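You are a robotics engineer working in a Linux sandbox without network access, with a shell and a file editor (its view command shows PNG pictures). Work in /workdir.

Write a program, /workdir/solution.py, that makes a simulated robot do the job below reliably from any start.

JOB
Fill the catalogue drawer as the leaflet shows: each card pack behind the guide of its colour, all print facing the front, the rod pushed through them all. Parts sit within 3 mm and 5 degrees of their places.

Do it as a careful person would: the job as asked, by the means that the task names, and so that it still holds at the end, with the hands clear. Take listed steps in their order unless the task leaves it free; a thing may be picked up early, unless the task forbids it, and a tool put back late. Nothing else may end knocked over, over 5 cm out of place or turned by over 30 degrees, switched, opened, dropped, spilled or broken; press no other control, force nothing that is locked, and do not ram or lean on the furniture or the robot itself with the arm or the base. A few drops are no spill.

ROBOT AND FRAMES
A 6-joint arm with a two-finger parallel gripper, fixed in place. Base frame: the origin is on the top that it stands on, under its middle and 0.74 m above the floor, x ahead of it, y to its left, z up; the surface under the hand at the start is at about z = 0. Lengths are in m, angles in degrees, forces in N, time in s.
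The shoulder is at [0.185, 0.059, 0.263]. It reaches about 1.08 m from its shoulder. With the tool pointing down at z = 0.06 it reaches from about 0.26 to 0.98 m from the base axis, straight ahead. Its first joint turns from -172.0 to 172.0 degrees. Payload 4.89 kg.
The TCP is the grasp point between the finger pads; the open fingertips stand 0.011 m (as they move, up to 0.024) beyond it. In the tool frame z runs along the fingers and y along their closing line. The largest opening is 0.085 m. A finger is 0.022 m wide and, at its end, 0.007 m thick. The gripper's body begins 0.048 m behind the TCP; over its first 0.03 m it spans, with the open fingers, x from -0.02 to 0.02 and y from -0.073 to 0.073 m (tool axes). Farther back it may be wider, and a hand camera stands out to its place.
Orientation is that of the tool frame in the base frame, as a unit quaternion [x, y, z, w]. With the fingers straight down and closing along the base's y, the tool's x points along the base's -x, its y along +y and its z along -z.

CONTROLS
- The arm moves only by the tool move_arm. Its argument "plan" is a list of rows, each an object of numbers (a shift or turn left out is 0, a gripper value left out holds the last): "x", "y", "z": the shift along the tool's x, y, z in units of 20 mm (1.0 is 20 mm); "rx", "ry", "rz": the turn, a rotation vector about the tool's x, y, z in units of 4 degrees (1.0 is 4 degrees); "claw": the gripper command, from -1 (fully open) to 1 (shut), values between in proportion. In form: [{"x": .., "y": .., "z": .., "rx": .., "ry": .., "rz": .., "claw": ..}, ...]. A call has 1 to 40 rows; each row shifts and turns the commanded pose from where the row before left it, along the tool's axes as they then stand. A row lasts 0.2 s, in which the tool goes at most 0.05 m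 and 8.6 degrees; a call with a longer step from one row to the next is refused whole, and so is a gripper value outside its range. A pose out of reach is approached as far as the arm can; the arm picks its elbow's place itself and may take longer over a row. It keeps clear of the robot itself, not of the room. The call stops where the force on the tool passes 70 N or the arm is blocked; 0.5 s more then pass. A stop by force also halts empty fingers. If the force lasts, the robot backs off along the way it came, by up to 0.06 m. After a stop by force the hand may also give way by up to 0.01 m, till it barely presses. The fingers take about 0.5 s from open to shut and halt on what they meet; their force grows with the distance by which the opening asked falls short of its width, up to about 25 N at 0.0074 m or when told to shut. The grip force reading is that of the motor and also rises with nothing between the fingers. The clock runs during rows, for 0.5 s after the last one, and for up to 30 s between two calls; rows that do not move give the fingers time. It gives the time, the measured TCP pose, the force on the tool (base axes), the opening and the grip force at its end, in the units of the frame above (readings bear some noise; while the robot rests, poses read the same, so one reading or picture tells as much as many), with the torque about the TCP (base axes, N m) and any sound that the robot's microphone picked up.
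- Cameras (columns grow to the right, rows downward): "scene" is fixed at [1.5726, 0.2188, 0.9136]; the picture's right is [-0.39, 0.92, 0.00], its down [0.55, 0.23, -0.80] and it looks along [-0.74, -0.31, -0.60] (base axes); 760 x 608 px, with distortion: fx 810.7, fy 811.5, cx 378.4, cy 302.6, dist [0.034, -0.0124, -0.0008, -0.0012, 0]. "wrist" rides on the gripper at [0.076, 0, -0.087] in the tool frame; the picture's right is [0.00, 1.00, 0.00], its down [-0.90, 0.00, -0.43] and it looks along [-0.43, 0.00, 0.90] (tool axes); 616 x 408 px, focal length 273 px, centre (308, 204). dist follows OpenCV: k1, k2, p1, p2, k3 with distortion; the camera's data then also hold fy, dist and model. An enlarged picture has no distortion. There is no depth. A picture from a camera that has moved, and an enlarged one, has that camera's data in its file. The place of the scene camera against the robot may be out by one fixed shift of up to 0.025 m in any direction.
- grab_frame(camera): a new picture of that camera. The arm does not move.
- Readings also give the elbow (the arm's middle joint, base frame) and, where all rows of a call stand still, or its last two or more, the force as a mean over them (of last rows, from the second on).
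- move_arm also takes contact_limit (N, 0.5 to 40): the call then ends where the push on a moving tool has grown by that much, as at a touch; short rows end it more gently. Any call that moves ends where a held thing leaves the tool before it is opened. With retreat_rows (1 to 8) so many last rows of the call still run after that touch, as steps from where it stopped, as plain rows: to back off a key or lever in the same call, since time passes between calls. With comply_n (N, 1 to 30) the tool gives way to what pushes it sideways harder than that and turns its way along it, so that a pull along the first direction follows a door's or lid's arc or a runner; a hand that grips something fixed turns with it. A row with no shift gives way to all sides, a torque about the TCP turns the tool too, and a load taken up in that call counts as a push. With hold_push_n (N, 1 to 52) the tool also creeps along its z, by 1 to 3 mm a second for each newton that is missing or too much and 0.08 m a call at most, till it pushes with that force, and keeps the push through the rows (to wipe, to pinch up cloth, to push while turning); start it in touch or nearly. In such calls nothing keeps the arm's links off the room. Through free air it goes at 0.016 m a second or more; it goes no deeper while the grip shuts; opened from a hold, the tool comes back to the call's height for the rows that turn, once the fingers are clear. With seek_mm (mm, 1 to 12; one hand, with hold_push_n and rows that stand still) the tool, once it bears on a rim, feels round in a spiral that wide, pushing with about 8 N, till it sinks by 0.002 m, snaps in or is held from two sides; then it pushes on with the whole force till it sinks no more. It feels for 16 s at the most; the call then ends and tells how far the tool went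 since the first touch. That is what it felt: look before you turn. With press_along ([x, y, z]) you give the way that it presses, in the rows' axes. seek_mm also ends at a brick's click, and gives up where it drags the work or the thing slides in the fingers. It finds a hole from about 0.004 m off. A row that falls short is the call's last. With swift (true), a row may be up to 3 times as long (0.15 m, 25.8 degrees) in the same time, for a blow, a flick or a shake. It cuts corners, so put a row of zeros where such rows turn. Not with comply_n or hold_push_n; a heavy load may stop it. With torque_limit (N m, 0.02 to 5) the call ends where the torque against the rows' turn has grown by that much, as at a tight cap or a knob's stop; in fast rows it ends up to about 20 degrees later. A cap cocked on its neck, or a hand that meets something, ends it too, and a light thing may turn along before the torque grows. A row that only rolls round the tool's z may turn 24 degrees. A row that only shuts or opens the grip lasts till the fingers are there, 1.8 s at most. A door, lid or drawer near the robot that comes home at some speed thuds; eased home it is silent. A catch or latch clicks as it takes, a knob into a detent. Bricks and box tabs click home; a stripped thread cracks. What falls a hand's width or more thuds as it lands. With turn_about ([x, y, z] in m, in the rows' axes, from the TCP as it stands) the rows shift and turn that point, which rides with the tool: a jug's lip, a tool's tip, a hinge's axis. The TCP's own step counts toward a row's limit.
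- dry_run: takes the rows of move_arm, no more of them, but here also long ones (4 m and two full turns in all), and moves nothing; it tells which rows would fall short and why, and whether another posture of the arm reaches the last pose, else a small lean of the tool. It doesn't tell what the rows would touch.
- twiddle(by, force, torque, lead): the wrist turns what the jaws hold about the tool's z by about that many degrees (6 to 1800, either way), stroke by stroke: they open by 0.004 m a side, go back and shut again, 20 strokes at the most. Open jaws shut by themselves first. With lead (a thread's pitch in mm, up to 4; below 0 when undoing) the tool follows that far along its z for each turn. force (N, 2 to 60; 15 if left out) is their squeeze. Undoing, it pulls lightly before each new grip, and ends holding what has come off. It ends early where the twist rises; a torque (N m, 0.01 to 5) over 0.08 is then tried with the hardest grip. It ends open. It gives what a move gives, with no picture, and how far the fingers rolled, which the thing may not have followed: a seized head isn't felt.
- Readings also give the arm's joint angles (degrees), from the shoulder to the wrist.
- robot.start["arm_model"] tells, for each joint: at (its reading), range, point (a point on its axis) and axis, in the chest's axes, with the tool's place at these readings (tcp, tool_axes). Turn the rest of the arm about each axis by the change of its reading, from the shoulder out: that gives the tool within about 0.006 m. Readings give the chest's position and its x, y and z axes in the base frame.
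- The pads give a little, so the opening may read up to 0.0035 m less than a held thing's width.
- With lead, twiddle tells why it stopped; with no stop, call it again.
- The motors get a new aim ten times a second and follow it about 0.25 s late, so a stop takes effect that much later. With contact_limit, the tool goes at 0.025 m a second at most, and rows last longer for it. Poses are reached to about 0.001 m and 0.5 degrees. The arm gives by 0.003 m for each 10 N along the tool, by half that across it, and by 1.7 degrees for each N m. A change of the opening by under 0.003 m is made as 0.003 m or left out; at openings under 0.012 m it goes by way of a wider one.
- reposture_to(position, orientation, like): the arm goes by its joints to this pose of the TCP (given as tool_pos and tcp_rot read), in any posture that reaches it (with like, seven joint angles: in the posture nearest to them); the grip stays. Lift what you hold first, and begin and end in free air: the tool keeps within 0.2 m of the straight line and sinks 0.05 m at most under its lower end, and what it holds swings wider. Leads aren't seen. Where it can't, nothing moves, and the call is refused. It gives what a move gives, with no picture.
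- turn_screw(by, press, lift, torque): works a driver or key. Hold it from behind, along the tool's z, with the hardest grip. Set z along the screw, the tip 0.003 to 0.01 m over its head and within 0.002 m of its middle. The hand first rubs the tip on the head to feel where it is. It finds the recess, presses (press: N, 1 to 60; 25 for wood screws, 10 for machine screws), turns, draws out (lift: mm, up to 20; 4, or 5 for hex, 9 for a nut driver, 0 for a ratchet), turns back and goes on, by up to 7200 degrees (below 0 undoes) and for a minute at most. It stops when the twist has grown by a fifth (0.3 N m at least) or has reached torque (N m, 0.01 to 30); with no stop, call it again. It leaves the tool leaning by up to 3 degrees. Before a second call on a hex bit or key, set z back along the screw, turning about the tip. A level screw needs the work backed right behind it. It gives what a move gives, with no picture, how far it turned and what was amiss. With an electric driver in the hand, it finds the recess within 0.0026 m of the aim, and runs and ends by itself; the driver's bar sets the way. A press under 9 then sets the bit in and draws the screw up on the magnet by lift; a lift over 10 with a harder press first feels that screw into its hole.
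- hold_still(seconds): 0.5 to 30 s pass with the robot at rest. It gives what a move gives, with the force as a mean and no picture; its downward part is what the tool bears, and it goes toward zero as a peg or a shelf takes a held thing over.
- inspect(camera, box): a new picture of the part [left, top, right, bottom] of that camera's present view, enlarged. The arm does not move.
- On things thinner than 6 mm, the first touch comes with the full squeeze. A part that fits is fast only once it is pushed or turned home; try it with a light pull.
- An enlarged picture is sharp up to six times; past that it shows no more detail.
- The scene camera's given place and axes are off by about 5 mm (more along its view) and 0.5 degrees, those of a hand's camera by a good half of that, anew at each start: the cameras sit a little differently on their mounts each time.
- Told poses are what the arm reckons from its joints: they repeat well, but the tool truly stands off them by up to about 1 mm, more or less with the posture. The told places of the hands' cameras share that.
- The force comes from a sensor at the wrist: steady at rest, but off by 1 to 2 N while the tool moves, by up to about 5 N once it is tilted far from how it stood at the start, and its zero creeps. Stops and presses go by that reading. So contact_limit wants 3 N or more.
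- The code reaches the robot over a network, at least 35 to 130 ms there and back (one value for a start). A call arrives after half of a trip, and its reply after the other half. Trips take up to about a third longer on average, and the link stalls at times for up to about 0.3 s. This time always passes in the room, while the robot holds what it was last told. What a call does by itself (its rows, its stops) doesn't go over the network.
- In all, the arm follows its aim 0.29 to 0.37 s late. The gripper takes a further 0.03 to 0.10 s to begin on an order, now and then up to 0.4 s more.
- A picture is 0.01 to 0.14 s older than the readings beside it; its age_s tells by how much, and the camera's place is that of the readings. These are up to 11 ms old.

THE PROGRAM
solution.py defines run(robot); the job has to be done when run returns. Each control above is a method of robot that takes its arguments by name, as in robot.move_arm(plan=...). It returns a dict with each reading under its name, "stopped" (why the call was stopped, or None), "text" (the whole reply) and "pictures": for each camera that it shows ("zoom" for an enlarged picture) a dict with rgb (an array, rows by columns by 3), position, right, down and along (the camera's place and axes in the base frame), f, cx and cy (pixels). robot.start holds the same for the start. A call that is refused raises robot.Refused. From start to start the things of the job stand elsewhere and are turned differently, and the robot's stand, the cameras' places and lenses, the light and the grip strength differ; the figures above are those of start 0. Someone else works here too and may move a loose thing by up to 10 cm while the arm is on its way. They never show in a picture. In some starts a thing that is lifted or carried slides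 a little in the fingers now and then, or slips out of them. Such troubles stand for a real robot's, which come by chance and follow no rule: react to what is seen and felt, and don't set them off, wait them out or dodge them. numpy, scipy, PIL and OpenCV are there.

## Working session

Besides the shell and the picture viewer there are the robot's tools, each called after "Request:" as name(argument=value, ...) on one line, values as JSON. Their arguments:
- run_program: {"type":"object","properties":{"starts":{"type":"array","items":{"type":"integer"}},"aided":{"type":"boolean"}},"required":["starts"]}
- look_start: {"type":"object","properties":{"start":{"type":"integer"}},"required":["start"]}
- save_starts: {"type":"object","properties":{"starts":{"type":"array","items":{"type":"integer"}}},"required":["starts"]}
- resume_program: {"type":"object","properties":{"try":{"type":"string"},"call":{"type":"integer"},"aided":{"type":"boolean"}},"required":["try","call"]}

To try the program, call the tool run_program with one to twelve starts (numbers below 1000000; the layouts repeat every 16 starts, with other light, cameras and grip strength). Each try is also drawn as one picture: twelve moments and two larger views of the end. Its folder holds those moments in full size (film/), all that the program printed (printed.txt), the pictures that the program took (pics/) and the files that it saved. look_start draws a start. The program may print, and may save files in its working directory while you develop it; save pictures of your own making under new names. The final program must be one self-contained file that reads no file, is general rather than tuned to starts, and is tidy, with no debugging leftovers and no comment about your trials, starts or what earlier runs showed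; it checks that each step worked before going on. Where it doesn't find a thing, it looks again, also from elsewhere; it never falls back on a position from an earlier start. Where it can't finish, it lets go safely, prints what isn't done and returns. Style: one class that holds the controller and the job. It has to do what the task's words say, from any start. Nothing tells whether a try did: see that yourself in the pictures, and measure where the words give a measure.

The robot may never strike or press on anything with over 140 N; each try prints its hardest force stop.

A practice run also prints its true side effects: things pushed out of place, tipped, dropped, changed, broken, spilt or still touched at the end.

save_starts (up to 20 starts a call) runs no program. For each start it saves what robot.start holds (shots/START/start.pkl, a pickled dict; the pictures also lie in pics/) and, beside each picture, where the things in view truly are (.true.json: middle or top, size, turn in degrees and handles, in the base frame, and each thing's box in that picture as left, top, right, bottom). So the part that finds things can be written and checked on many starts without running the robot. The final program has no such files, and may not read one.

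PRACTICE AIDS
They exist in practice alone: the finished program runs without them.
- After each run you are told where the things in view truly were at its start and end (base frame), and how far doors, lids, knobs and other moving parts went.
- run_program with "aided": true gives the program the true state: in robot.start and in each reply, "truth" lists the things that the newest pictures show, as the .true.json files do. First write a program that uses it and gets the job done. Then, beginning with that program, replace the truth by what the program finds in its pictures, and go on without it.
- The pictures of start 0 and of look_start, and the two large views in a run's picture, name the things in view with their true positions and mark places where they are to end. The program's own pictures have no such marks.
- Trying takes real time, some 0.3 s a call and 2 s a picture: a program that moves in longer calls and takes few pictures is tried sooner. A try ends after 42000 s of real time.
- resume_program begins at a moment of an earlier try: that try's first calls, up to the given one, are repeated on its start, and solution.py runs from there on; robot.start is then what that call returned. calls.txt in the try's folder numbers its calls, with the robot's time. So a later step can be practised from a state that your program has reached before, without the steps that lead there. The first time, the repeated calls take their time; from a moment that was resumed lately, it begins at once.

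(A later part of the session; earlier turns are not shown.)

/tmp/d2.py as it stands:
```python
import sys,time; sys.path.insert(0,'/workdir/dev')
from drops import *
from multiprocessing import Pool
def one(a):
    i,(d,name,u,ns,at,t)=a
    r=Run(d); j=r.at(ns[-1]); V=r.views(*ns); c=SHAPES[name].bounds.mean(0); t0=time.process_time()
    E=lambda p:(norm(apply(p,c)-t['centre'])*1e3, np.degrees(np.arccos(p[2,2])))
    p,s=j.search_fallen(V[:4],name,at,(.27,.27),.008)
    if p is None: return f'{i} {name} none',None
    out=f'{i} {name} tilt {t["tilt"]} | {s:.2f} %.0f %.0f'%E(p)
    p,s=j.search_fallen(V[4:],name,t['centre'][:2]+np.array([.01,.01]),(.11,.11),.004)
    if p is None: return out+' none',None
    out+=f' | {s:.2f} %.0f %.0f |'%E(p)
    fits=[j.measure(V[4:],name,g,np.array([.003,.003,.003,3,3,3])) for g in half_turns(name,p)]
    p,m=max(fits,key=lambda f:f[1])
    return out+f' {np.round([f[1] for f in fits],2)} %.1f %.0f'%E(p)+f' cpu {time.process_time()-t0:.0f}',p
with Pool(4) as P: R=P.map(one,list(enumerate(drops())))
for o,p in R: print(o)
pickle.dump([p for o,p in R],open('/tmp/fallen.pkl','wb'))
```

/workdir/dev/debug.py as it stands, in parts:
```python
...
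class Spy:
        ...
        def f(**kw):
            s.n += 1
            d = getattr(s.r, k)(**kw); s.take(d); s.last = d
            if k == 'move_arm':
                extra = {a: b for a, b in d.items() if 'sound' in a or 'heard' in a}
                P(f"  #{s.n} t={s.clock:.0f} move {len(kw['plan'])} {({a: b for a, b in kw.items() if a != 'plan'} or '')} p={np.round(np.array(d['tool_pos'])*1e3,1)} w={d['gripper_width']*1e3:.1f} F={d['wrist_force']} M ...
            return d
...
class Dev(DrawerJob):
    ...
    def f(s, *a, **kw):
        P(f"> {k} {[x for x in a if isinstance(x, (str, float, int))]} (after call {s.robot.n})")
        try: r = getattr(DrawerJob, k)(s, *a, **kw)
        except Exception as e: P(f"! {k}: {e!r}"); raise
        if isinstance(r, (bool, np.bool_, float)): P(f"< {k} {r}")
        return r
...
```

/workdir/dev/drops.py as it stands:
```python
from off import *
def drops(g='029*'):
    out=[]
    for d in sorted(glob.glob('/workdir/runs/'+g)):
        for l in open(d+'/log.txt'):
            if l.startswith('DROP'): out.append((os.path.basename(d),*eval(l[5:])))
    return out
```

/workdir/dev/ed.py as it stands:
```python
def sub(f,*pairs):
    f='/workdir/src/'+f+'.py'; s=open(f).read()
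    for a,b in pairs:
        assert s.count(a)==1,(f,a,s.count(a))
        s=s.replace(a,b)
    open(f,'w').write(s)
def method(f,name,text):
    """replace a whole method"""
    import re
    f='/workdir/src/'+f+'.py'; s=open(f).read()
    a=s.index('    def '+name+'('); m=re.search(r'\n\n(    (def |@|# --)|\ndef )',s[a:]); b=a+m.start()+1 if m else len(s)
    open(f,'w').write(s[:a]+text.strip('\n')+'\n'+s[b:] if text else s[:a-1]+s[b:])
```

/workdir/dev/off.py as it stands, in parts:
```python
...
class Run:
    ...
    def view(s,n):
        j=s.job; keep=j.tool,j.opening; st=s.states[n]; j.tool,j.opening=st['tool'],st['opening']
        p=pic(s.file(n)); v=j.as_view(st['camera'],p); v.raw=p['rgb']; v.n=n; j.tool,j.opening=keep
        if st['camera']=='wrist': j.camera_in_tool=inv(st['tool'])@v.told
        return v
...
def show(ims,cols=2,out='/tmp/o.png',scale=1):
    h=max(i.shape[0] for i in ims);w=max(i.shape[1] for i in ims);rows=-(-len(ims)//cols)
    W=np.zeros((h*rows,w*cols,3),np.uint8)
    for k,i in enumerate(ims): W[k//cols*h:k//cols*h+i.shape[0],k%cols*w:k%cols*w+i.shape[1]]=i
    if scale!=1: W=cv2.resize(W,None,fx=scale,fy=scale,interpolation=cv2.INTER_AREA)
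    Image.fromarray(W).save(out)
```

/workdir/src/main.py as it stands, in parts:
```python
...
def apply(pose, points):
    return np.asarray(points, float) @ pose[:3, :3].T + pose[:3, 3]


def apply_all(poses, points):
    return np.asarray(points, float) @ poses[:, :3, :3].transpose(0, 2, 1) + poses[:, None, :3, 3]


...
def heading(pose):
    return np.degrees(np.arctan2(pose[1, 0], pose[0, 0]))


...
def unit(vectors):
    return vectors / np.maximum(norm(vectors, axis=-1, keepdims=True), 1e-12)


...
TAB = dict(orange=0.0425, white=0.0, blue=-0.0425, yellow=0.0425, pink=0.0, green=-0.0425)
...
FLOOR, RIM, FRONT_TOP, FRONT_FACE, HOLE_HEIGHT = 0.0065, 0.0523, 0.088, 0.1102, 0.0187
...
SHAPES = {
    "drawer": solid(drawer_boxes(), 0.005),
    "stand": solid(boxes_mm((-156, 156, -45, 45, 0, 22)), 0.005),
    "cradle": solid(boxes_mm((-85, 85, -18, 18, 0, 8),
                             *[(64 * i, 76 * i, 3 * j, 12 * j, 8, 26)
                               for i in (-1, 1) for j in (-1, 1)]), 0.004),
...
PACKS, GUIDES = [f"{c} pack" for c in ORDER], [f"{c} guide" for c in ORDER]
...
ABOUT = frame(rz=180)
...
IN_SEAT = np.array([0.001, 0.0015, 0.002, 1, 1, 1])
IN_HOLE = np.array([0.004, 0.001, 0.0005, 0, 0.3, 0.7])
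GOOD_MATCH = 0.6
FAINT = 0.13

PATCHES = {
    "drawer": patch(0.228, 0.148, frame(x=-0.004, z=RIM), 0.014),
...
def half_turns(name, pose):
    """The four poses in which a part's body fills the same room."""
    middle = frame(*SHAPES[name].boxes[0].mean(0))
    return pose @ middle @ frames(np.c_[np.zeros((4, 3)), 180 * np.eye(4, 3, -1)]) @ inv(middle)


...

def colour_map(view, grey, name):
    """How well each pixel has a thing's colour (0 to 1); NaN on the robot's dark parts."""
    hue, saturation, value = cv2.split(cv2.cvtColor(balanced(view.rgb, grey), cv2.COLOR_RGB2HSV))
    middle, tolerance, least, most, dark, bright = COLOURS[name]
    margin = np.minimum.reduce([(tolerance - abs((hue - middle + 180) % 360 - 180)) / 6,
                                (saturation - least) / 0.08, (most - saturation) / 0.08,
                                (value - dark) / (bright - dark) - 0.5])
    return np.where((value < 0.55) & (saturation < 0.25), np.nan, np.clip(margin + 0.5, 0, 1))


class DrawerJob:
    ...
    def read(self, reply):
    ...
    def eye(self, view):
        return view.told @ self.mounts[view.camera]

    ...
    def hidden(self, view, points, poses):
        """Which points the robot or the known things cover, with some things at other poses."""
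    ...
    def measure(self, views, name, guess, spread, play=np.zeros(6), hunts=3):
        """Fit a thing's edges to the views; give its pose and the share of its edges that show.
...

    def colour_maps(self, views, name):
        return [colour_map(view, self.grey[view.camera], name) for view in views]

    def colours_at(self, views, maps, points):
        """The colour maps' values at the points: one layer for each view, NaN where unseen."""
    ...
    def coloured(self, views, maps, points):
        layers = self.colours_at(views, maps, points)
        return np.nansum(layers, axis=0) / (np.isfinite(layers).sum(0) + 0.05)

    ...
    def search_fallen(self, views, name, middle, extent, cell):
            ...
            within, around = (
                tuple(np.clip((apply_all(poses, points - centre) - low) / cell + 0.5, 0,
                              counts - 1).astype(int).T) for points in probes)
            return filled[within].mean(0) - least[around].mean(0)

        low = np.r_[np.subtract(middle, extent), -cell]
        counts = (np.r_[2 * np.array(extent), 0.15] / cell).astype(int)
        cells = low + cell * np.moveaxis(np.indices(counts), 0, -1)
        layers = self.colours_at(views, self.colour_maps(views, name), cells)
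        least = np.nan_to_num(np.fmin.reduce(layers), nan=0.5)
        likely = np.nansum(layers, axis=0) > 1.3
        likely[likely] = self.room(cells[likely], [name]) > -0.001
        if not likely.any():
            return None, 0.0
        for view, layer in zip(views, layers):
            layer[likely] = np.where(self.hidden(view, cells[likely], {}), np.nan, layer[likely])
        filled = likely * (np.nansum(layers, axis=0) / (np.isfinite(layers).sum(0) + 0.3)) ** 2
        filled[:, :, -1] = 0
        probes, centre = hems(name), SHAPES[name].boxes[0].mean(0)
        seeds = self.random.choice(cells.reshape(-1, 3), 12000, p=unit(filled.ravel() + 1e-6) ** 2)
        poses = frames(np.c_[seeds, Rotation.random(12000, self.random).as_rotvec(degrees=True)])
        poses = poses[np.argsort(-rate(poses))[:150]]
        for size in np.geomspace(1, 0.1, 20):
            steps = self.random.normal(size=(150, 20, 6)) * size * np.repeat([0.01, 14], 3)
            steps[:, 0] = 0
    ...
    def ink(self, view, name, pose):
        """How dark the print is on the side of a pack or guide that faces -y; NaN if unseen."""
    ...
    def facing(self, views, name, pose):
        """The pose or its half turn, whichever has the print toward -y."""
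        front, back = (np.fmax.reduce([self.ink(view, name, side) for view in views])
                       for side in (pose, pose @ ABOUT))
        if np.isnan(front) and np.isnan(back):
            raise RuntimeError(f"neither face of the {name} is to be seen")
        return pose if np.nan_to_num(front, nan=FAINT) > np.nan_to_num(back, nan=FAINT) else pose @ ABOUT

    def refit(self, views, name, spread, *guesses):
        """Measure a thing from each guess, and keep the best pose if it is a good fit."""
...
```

View /tmp/o.png

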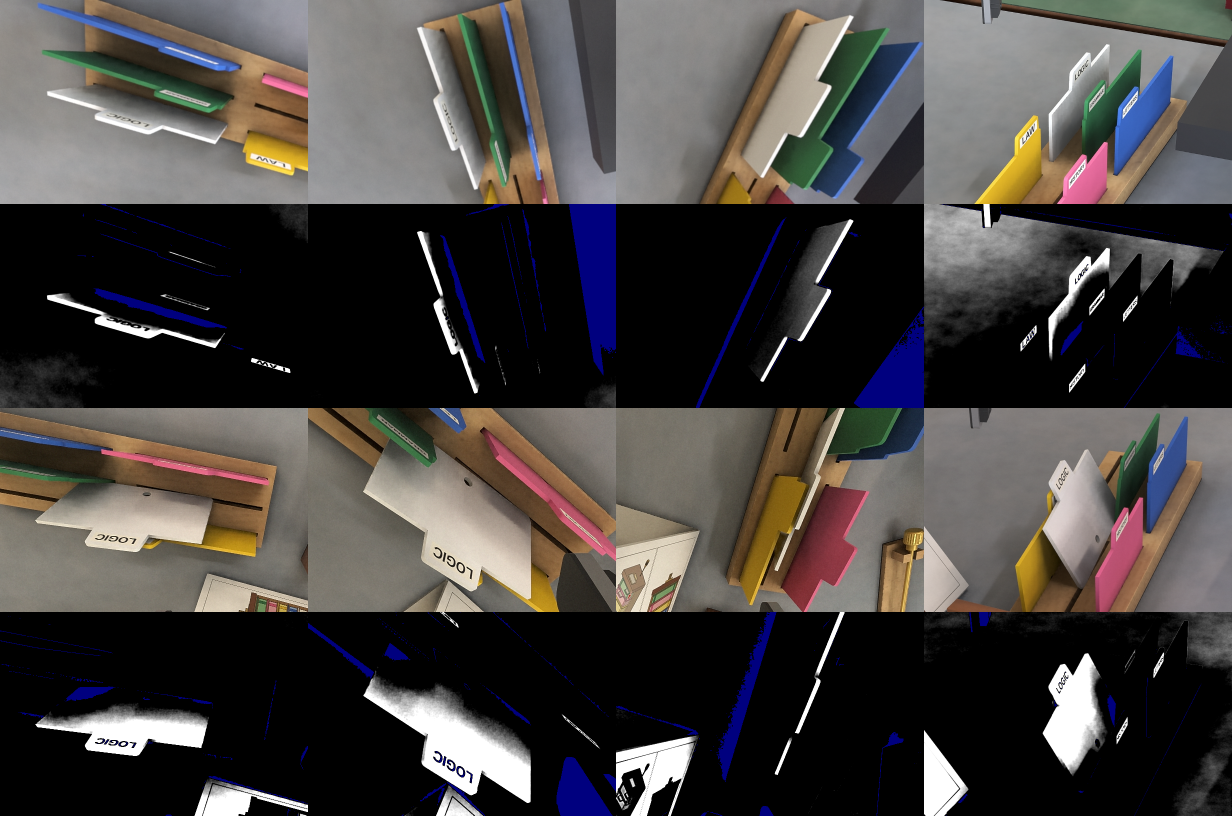

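```bash
cd /workdir && cat > src/d.py <<'EOF'

    # ------------------------------------------------------------------------- fallen parts

    def right_way_up(self, views, name, poses):
        """For each pose, how well the guide's tab or the pack's hole shows where it would be."""
        if name in GUIDES:
            tab = self.random.uniform(*SHAPES[name].boxes[1], (60, 3))
            return self.coloured(views, self.colour_maps(views, name), apply_all(poses, tab)).mean(1)
        discs = np.array([[[(r * np.cos(a), y, HOLE_HEIGHT - FLOOR + r * np.sin(a)) for a in range(6)]
                           for r in (0.002, 0.007)] for y in SHAPES[name].bounds[:, 1]])
        light = self.colours_at(views, [view.rgb.max(2) + 1 for view in views],
                                np.array([apply(pose, discs) for pose in poses]))
        hole, paper = np.moveaxis(np.median(light, axis=-1), -1, 0)
        return np.nan_to_num(1 - hole / paper).max(2).mean(0)

    def fit_fallen(self, views, name, guess):
        """Measure a pack or guide that may lie any way round; tell whether it was there."""
        if not self.refit(views, name, FALLEN, *half_turns(name, guess)):
            return False
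        poses, matches = zip(*[self.measure(views, name, pose, IN_SEAT)
                               for pose in half_turns(name, self.poses[name])])
        pose = poses[np.argmax(matches + self.right_way_up(views, name, np.array(poses)))]
        one_sided = name in GUIDES and TAB[name.split()[0]]
        self.poses[name] = pose if one_sided else self.facing(views, name, pose)
        return True
EOF
cat > /tmp/e.py <<'EOF'
import sys; sys.path.insert(0,'/workdir/dev')
from ed import *
sub('a',('''GOOD_MATCH = 0.6''','''FALLEN = np.array([0.005, 0.005, 0.007, 6, 3, 3])
GOOD_MATCH = 0.6'''))
EOF
python3 /tmp/e.py; python3 - <<'EOF'
s=open('/tmp/d2.py').read()
a=s.index("    fits=[j.measure"); b=s.index("with Pool")
s=s[:a]+'''    ms=[]; M=j.measure; RW=j.right_way_up; rw=[]
    def m(*a,**k): f=M(*a,**k); ms.append(round(f[1]*100)); return f
    j.measure=m; j.right_way_up=lambda *a:(rw.append(RW(*a)),rw[-1])[1]
    if not j.fit_fallen(V[4:],name,p): return out+f' FAIL {ms}',None
    p=j.poses[name]; ink=np.array([np.fmax.reduce([j.ink(v,name,q) for v in V[4:]]) for q in (p,p@ABOUT)])
    return f'{i} {name} {t["tilt"]} | {ms[-4:]} {len(ms)} {rw[0].round(2)} %.1f %.0f'%E(p)+f' yaw {(heading(p)-t["yaw"]+180)%360-180:.0f} {ink}',p
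'''+s[b:].replace('Pool(4)','Pool(2)')
open('/tmp/d2.py','w').write(s)
EOF
OMP_NUM_THREADS=1 python3 /tmp/d2.py
```

```text
0 orange pack 0 | [88, 86, 86, 87] 9 [ 0.    0.39  0.39 -0.  ] 0.9 0 yaw 0 [0.63 0.01]
1 yellow guide 112 | [92, 71, 64, 73] 9 [0.98 0.08 0.03 0.07] 0.9 111 yaw -0 [ nan 0.27]
2 pink pack 0 | [88, 87, 87, 88] 9 [0.   0.32 0.32 0.  ] 0.6 0 yaw -0 [0.68 0.01]
3 green guide 0 | [88, 85, 85, 52] 13 [0.53 0.   0.   0.18] 1.1 0 yaw 0 [0.33 0.06]
4 orange pack 0 | [91, 90, 90, 91] 9 [-0.    0.28  0.28  0.  ] 0.5 0 yaw -0 [0.47 0.01]
5 white pack 0 | [82, 80, 80, 82] 9 [0.12 0.27 0.27 0.13] 0.9 0 yaw 0 [0.41 0.02]
6 white guide tilt 0 | 0.25 30 25 | 0.28 36 83 | FAIL [20, 39, 35, 36, 29, 41, 35, 43, 35]
7 yellow guide 44 | [85, 74, 70, 57] 9 [0.98 0.11 0.12 0.07] 1.0 44 yaw -1 [ nan 0.13]
8 pink guide 97 | [88, 72, 72, 89] 9 [0.96 0.01 0.01 0.96] 1.5 97 yaw -0 [ nan 0.01]
9 green pack 90 | [85, 84, 83, 85] 9 [-0.    0.75  0.75  0.  ] 0.6 90 yaw 0 [ nan 0.01]
10 green guide 0 | [81, 83, 83, 52] 9 [0.52 0.   0.   0.1 ] 5.5 0 yaw 0 [0.11 0.03]
11 white guide 0 | [90, 85, 85, 90] 9 [0.84 0.   0.   0.83] 1.3 0 yaw -0 [0.53 0.01]
12 blue pack 0 | [84, 84, 83, 84] 9 [0.3  0.12 0.28 0.33] 1.4 0 yaw 0 [0.55 0.02]
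13 blue guide 0 | [91, 86, 86, 53] 9 [0.73 0.06 0.   0.11] 1.6 0 yaw -1 [0.41 0.03]
14 green pack 0 | [87, 87, 87, 87] 9 [0.32 0.04 0.17 0.32] 1.6 0 yaw -0 [0.61 0.02]
15 green guide 12 | [86, 82, 85, 61] 9 [0.64 0.08 0.02 0.08] 1.7 12 yaw -0 [0.39 0.04]
16 blue guide 22 | [90, 63, 87, 89] 9 [0.01 0.12 0.59 0.07] 1.1 23 yaw -0 [nan nan]
17 pink pack 90 | [92, 92, 92, 92] 9 [0.  0.7 0.7 0. ] 0.8 90 yaw 0 [0.65  nan]
18 pink guide 0 | [87, 87, 87, 87] 9 [0.16 0.68 0.62 0.14] 0.9 0 yaw -0 [0.44 0.02]
19 green pack 90 | [95, 95, 95, 95] 9 [0.3  0.75 0.76 0.07] 0.8 90 yaw 0 [0.61  nan]
20 white pack 0 | [90, 89, 89, 90] 9 [0.15 0.41 0.44 0.18] 1.1 0 yaw 0 [0.56 0.02]
21 white guide 90 | [89, 80, 80, 89] 9 [0.85 0.   0.   0.86] 0.5 89 yaw -0 [0.68  nan]
22 blue pack 0 | [84, 83, 84, 84] 9 [0.24 0.31 0.33 0.28] 0.8 0 yaw -0 [0.56 0.02]
23 blue guide 0 | [91, 84, 84, 50] 9 [0.73 0.02 0.02 0.21] 1.0 0 yaw 0 [0.25 0.01]
24 yellow guide 94 | [89, 64, 65, 70] 9 [0.43 0.03 0.02 0.01] 1.0 94 yaw 0 [0.74  nan]
25 green pack 90 | [94, 94, 94, 94] 9 [0.77 0.   0.   0.76] 1.3 90 yaw -0 [ nan 0.02]
26 green guide 29 | [91, 83, 82, 63] 9 [0.99 0.16 0.15 0.14] 0.6 29 yaw -0 [ nan 0.06]
27 white pack 90 | [95, 95, 95, 95] 9 [0.33 0.7  0.71 0.17] 0.7 90 yaw 0 [0.56  nan]
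28 white guide tilt 22 | 0.54 9 153 | 0.47 25 159 | FAIL [11, 32, 21, 26, 31, 22, 29, 27, 37]
29 blue pack 90 | [93, 92, 92, 93] 9 [0.   0.74 0.74 0.  ] 1.0 90 yaw -0 [ nan 0.02]
30 yellow pack 0 | [95, 94, 94, 95] 9 [0.29 0.27 0.27 0.3 ] 1.1 180 yaw 180 [0.22 0.03]
31 pink pack 0 | [90, 90, 90, 90] 9 [0.03 0.3  0.29 0.01] 1.1 0 yaw -0 [0.61 0.01]
```

```bash
cd /workdir && cat > /tmp/e.py <<'EOF'
import sys; sys.path.insert(0,'/workdir/dev')
from ed import *
method('d','right_way_up','''
    def right_way_up(self, views, name, poses):
        """For each pose, how well the guide's tab or the pack's hole shows where it would be."""
        if name in GUIDES:
            tab = self.random.uniform(*SHAPES[name].boxes[1], (60, 3))
            return self.coloured(views, self.colour_maps(views, name), apply_all(poses, tab)).mean(1)
        discs = [[[(r * np.cos(a), y, HOLE_HEIGHT - FLOOR + r * np.sin(a)) for a in range(12)]
                  for r in (0.002, 0.007)] for y in SHAPES[name].bounds[:, 1]]
        light = self.colours_at(views, [view.rgb.max(2) + 1 for view in views],
                                np.array([apply(pose, discs) for pose in poses]))
        hole, paper = np.moveaxis(np.percentile(light, 75, axis=-1), -1, 0)
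        slant = unit(apply_all(inv(poses), [self.eye(view)[:3, 3] for view in views]))[..., 1].T
        weights = np.maximum(slant[..., None] * [-1, 1], 0) ** 2
        return np.average(np.nan_to_num(1 - hole / paper), axis=(0, 2), weights=weights)
''')
sub('d',('''        pose = poses[np.argmax(matches + self.right_way_up(views, name, np.array(poses)))]
''','''        poses = np.array(poses)
        pose = poses[np.argmax(matches + self.right_way_up(views, name, poses) + 0.1 * poses[:, 2, 2])]
'''))
sub('a',('''def colour_map(view, grey, name):
    """How well each pixel has a thing's colour (0 to 1); NaN on the robot's dark parts."""
''','''def colour_map(view, grey, name, shade):
    """How well each pixel has a thing's colour (0 to 1); NaN on the robot's dark parts.

    A pixel that is only too dark gets the value of shade.
    """
'''),('''(value - dark) / (bright - dark) - 0.5])''','''np.maximum((value - dark) / (bright - dark), shade) - 0.5])'''),
('''    def colour_maps(self, views, name):
        return [colour_map(view, self.grey[view.camera], name) for view in views]''','''    def colour_maps(self, views, name, shade=0.0):
        return [colour_map(view, self.grey[view.camera], name, shade) for view in views]'''))
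sub('b',('self.colour_maps(views, name), cells)','self.colour_maps(views, name, SHADE), cells)'),('0.3)) ** 2','0.3)) ** POWER'))
sub('a',('FAINT = 0.13','FAINT = 0.13\nimport os\nSHADE=float(os.environ.get("SH",0)); POWER=float(os.environ.get("PW",2))'))
EOF
python3 /tmp/e.py; sed -i 's/list(enumerate(drops()))/[a for a in enumerate(drops()) if len(sys.argv)<2 or sys.argv[1] in a[1][1]]/; s/return f.{i} {name} {t\["tilt"\]} | /return out+f'"'"' /' /tmp/d2.py; for c in "0.5 1" "0.5 2" "0.3 1"; do set -- $c; echo $c; SH=$1 PW=$2 OMP_NUM_THREADS=1 python3 /tmp/d2.py white | cut -c1-135; done
```

```text
0.5 1
5 white pack tilt 0 | 0.37 31 98 | 0.30 39 135 | FAIL [10, 25, 24, 24, 24, 23, 23, 24, 24]
6 white guide tilt 0 | 0.56 21 17 | 0.57 29 46 | FAIL [26, 35, 23, 26, 34, 24, 22, 24, 20]
11 white guide tilt 0 | 0.45 91 131 | 0.52 15 13 | [85, 90, 90, 85] 9 [0.   0.84 0.83 0.  ] 1.3 0 yaw -0 [0.53 0.01]
20 white pack tilt 0 | 0.35 7 7 | 0.33 9 165 | [90, 89, 89, 90] 9 [-0.01  0.39  0.37  0.  ] 1.1 0 yaw 0 [0.56 0.02]
21 white guide tilt 90 | 0.58 32 78 | 0.59 13 79 | [89, 79, 80, 89] 9 [0.86 0.   0.   0.85] 0.5 90 yaw 0 [0.69  nan]
27 white pack tilt 90 | 0.40 83 79 | 0.32 42 97 | FAIL [16, 28, 35, 37, 28, 28, 36, 36, 36]
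28 white guide tilt 22 | 0.65 7 148 | 0.65 10 151 | [90, 87, 87, 90] 13 [0.   0.75 0.79 0.  ] 1.0 22 yaw 0 [0.79  nan]
0.5 2
5 white pack tilt 0 | 0.19 23 7 | 0.08 70 108 | FAIL [10, 10, 13, 12, 12, 19, 17, 17, 18]
6 white guide tilt 0 | 0.36 21 15 | 0.34 29 40 | FAIL [23, 33, 34, 29, 35, 29, 34, 24, 28]
11 white guide tilt 0 | 0.23 102 126 | 0.33 12 16 | [85, 90, 90, 85] 13 [0.   0.81 0.8  0.  ] 1.3 0 yaw -0 [0.53 0.01]
20 white pack tilt 0 | 0.24 13 4 | 0.16 10 166 | [90, 89, 89, 90] 9 [-0.01  0.39  0.37  0.  ] 1.1 0 yaw 0 [0.56 0.02]
21 white guide tilt 90 | 0.47 29 79 | 0.50 11 90 | [89, 80, 80, 89] 9 [0.85 0.   0.   0.85] 0.5 90 yaw 0 [0.68  nan]
27 white pack tilt 90 | 0.27 18 64 | 0.13 46 126 | FAIL [15, 37, 33, 34, 36, 36, 37, 33, 35]
28 white guide tilt 22 | 0.50 12 145 | 0.46 8 19 | [87, 90, 90, 87] 13 [0.8  0.   0.   0.74] 0.9 22 yaw 0 [0.77  nan]
0.3 1
5 white pack tilt 0 | 0.49 22 170 | 0.36 32 17 | [80, 82, 82, 80] 13 [ 0.32  0.   -0.02  0.32] 0.9 0 yaw 0 [0.41 0.02]
6 white guide tilt 0 | 0.42 21 7 | 0.50 18 87 | FAIL [26, 24, 30, 30, 29, 30, 36, 37, 34]
11 white guide tilt 0 | 0.38 21 25 | 0.46 16 13 | [90, 85, 85, 90] 9 [0.83 0.   0.   0.84] 1.3 0 yaw -0 [0.53 0.01]
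20 white pack tilt 0 | 0.52 12 2 | 0.47 18 20 | [90, 89, 89, 90] 13 [-0.01  0.39  0.37  0.  ] 1.1 0 yaw 0 [0.56 0.02]
21 white guide tilt 90 | 0.67 13 101 | 0.69 1 93 | [89, 79, 80, 89] 9 [0.85 0.   0.   0.85] 0.5 90 yaw 0 [0.68  nan]
27 white pack tilt 90 | 0.57 11 80 | 0.42 12 108 | [95, 95, 95, 95] 9 [ 0.64 -0.    0.01  0.65] 0.7 90 yaw 0 [0.56  nan]
28 white guide tilt 22 | 0.67 10 156 | 0.63 13 13 | FAIL [14, 32, 38, 38, 40, 27, 39, 38, 33]
```

```bash
cd /workdir && cat > /tmp/e.py <<'EOF'
import sys; sys.path.insert(0,'/workdir/dev')
from ed import *
sub('a',('''    def colour_maps(self, views, name, shade=0.0):
        return [colour_map(view, self.grey[view.camera], name, shade) for view in views]''','''    def table_covered(self, view):
        """For each pixel, whether known things stand in front of the table (0 to 1)."""
        pixels = (np.moveaxis(np.mgrid[:60, :80][::-1], 0, -1) + 0.5) / [80, 60] * view.size
        eye = self.eye(view)
        rays = np.insert((pixels.reshape(-1, 2) - view.centre) / view.focal, 2, 1, 1) @ eye[:3, :3].T
        points = eye[:3, 3] - rays * eye[2, 3] / np.minimum(rays[:, 2:], -0.2)
        return cv2.resize(self.hidden(view, points, {}).reshape(60, 80).astype(float), view.size)

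    def colour_maps(self, views, name, shaded=False):
        """White in the shade is as grey as the table: it counts only where that can't show."""
        return [colour_map(view, self.grey[view.camera], name,
                           np.maximum(SHADE, 0.8 * self.table_covered(view)) if shaded else 0) for view in views]'''))
sub('b',('self.colour_maps(views, name, SHADE), cells)','self.colour_maps(views, name, name == "white guide"), cells)'))
EOF
python3 /tmp/e.py; for c in "0 1" "0 2" "0.3 1"; do set -- $c; echo $c; SH=$1 PW=$2 OMP_NUM_THREADS=1 python3 /tmp/d2.py 'white g' | cut -c1-135; done
```

```text
0 1
6 white guide tilt 0 | 0.71 10 6 | 0.60 14 14 | [86, 84, 84, 86] 13 [0.64 0.   0.   0.62] 1.1 0 yaw -0 [0.45 0.01]
11 white guide tilt 0 | 0.54 15 10 | 0.59 12 10 | [90, 85, 85, 90] 9 [0.83 0.   0.   0.84] 1.3 0 yaw -0 [0.53 0.01]
21 white guide tilt 90 | 0.87 15 99 | 0.90 2 92 | [89, 80, 80, 89] 9 [0.86 0.   0.   0.85] 0.5 89 yaw 0 [0.69  nan]
28 white guide tilt 22 | 0.74 6 12 | 0.72 6 6 | [90, 87, 87, 91] 9 [0.   0.82 0.81 0.  ] 0.9 22 yaw 0 [0.77  nan]
0 2
6 white guide tilt 0 | 0.53 10 5 | 0.44 17 18 | [84, 85, 85, 84] 13 [0.   0.64 0.62 0.  ] 1.2 0 yaw -0 [0.45 0.01]
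11 white guide tilt 0 | 0.38 11 7 | 0.40 17 12 | [85, 90, 90, 85] 9 [0.   0.83 0.84 0.  ] 1.3 0 yaw -0 [0.53 0.01]
21 white guide tilt 90 | 0.79 5 97 | 0.81 3 94 | [89, 80, 79, 89] 9 [0.85 0.01 0.   0.86] 0.5 90 yaw 0 [0.69  nan]
28 white guide tilt 22 | 0.59 4 14 | 0.55 10 7 | [90, 88, 87, 90] 9 [0.   0.82 0.83 0.  ] 1.0 22 yaw 0 [0.78  nan]
0.3 1
6 white guide tilt 0 | 0.68 21 14 | 0.59 17 6 | [85, 84, 84, 85] 9 [0.72 0.   0.   0.68] 1.2 0 yaw -0 [0.45 0.01]
11 white guide tilt 0 | 0.51 17 10 | 0.57 12 12 | [90, 85, 85, 90] 9 [0.84 0.   0.   0.83] 1.3 0 yaw -0 [0.53 0.01]
21 white guide tilt 90 | 0.69 7 91 | 0.70 3 94 | [89, 80, 80, 89] 9 [0.85 0.   0.   0.86] 0.5 90 yaw 0 [0.69  nan]
28 white guide tilt 22 | 0.70 8 154 | 0.71 3 16 | [90, 87, 87, 90] 9 [0.   0.82 0.83 0.  ] 1.0 22 yaw 0 [0.79  nan]
```

```bash
cd /workdir && cat > /tmp/e.py <<'EOF'
import sys; sys.path.insert(0,'/workdir/dev')
from ed import *
sub('a',('''        return [colour_map(view, self.grey[view.camera], name,
                           np.maximum(SHADE, 0.8 * self.table_covered(view)) if shaded else 0) for view in views]''','''        return [colour_map(view, self.grey[view.camera], name,
                           0.8 * self.table_covered(view) if shaded else 0) for view in views]'''),
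('\nimport os\nSHADE=float(os.environ.get("SH",0)); POWER=float(os.environ.get("PW",2))',''))
sub('b',('name == "white guide"','"white" in name'),('likely * (np.nansum(layers, axis=0) / (np.isfinite(layers).sum(0) + 0.3)) ** POWER','likely * np.nansum(layers, axis=0) / (np.isfinite(layers).sum(0) + 0.3)'))
EOF
python3 /tmp/e.py; OMP_NUM_THREADS=1 python3 /tmp/d2.py | sed 's/\[[0-9, ]*\]//; s/  */ /g; s/tilt //' | cut -c1-105
```

```text
0 orange pack 0 | 0.81 10 1 | 0.78 18 170 | 9 [-0.01 0.37 0.36 -0.03] 0.9 0 yaw 0 [0.63 0.01]
1 yellow guide 112 | 0.83 27 16 | 0.93 2 119 | 9 [0.98 0.08 0.03 0.07] 0.9 111 yaw -0 [ nan 0.28]
2 pink pack 0 | 0.82 10 176 | 0.81 8 12 | 9 [0. 0.35 0.35 0.01] 0.6 0 yaw -0 [0.68 0.01]
3 green guide 0 | 0.72 4 163 | 0.80 2 167 | 13 [0.53 0. 0. 0.18] 1.0 0 yaw 0 [0.33 0.06]
4 orange pack 0 | 0.67 21 176 | 0.70 14 167 | 9 [-0.03 0.33 0.33 -0.03] 0.5 0 yaw -0 [0.46 0.01]
5 white pack 0 | 0.73 14 3 | 0.54 22 171 | 9 [-0.02 0.32 0.32 0. ] 0.9 0 yaw 0 [0.41 0.02]
6 white guide 0 | 0.71 10 6 | 0.60 14 14 | 13 [0.64 0. 0. 0.62] 1.1 0 yaw -0 [0.45 0.01]
7 yellow guide 44 | 0.93 5 45 | 0.93 2 41 | 9 [0.98 0.11 0.12 0.07] 0.9 44 yaw -0 [ nan 0.13]
8 pink guide 97 | 0.81 5 99 | 0.88 2 98 | 9 [0.96 0.01 0.01 0.96] 1.5 97 yaw -0 [ nan 0.01]
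9 green pack 90 | 0.89 4 87 | 0.80 8 78 | 9 [0. 0.7 0.7 0. ] 0.6 90 yaw 0 [ nan 0.01]
10 green guide 0 | 0.74 10 7 | 0.78 10 16 | 9 [0. 0.68 0.1 0. ] 0.4 0 yaw 0 [0.28 0.03]
11 white guide 0 | 0.54 15 10 | 0.59 12 10 | 9 [0.83 0. 0. 0.84] 1.3 0 yaw -0 [0.53 0.01]
12 blue pack 0 | 0.82 7 2 | 0.81 10 4 | 9 [0. 0.27 0.27 0.04] 1.4 0 yaw 0 [0.54 0.02]
13 blue guide 0 | 0.56 10 8 | 0.78 11 13 | 9 [0.73 0.05 0. 0.11] 1.6 0 yaw -1 [0.41 0.03]
14 green pack 0 | 0.79 10 2 | 0.74 15 154 | 13 [0.35 0.02 0.05 0.36] 1.6 0 yaw -0 [0.61 0.02]
15 green guide 12 | 0.80 16 171 | 0.84 2 14 | 9 [0.64 0.08 0.02 0.08] 1.7 12 yaw -0 [0.39 0.04]
16 blue guide 22 | 0.90 6 4 | 0.89 4 9 | 9 [0.01 0.12 0.58 0.07] 1.1 23 yaw -0 [nan nan]
17 pink pack 90 | 0.80 9 71 | 0.79 11 111 | 13 [ 0.63 -0. -0. 0.62] 0.8 90 yaw 0 [0.65 nan]
18 pink guide 0 | 0.87 2 6 | 0.92 5 3 | 9 [0.14 0.62 0.67 0.16] 0.9 0 yaw -0 [0.44 0.02]
19 green pack 90 | 0.91 9 72 | 0.90 6 101 | 9 [0.16 0.7 0.7 0.03] 0.7 90 yaw 0 [0.61 nan]
20 white pack 0 | 0.78 12 174 | 0.72 15 17 | 9 [ 0. 0.37 0.39 -0.01] 1.1 0 yaw 0 [0.56 0.02]
21 white guide 90 | 0.87 15 99 | 0.90 2 92 | 9 [0.86 0. 0. 0.85] 0.5 89 yaw 0 [0.69 nan]
22 blue pack 0 | 0.86 7 2 | 0.83 13 5 | 9 [0.12 0.33 0.34 0.05] 0.7 0 yaw -0 [0.58 0.02]
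23 blue guide 0 | 0.58 11 4 | 0.77 12 7 | 9 [0.73 0.02 0.02 0.21] 1.0 0 yaw 0 [0.25 0.01]
24 yellow guide 94 | 0.87 8 81 | 0.89 7 87 | 9 [0.43 0.03 0.02 0.01] 1.0 94 yaw 0 [0.74 nan]
25 green pack 90 | 0.78 17 46 | 0.90 13 97 | 9 [0.72 0. 0. 0.72] 1.3 90 yaw -0 [ nan 0.02]
26 green guide 29 | 0.87 4 28 | 0.92 2 26 | 9 [0.99 0.16 0.15 0.14] 0.6 29 yaw -0 [ nan 0.06]
27 white pack 90 | 0.86 11 79 | 0.69 8 87 | 9 [-0. 0.64 0.65 0.01] 0.7 90 yaw 0 [0.56 nan]
28 white guide 22 | 0.74 6 12 | 0.72 6 6 | 9 [0. 0.82 0.81 0. ] 0.9 22 yaw 0 [0.77 nan]
29 blue pack 90 | 0.93 2 87 | 0.93 7 116 | 9 [0.01 0.67 0.67 0.01] 1.0 90 yaw -0 [ nan 0.02]
30 yellow pack 0 | 0.83 21 175 | 0.77 9 10 | 9 [0.08 0.36 0.35 0.1 ] 1.1 0 yaw -0 [0.42 0.02]
31 pink pack 0 | 0.81 17 10 | 0.79 12 5 | 9 [-0. 0.36 0.37 -0. ] 1.1 0 yaw -0 [0.61 0.01]
```

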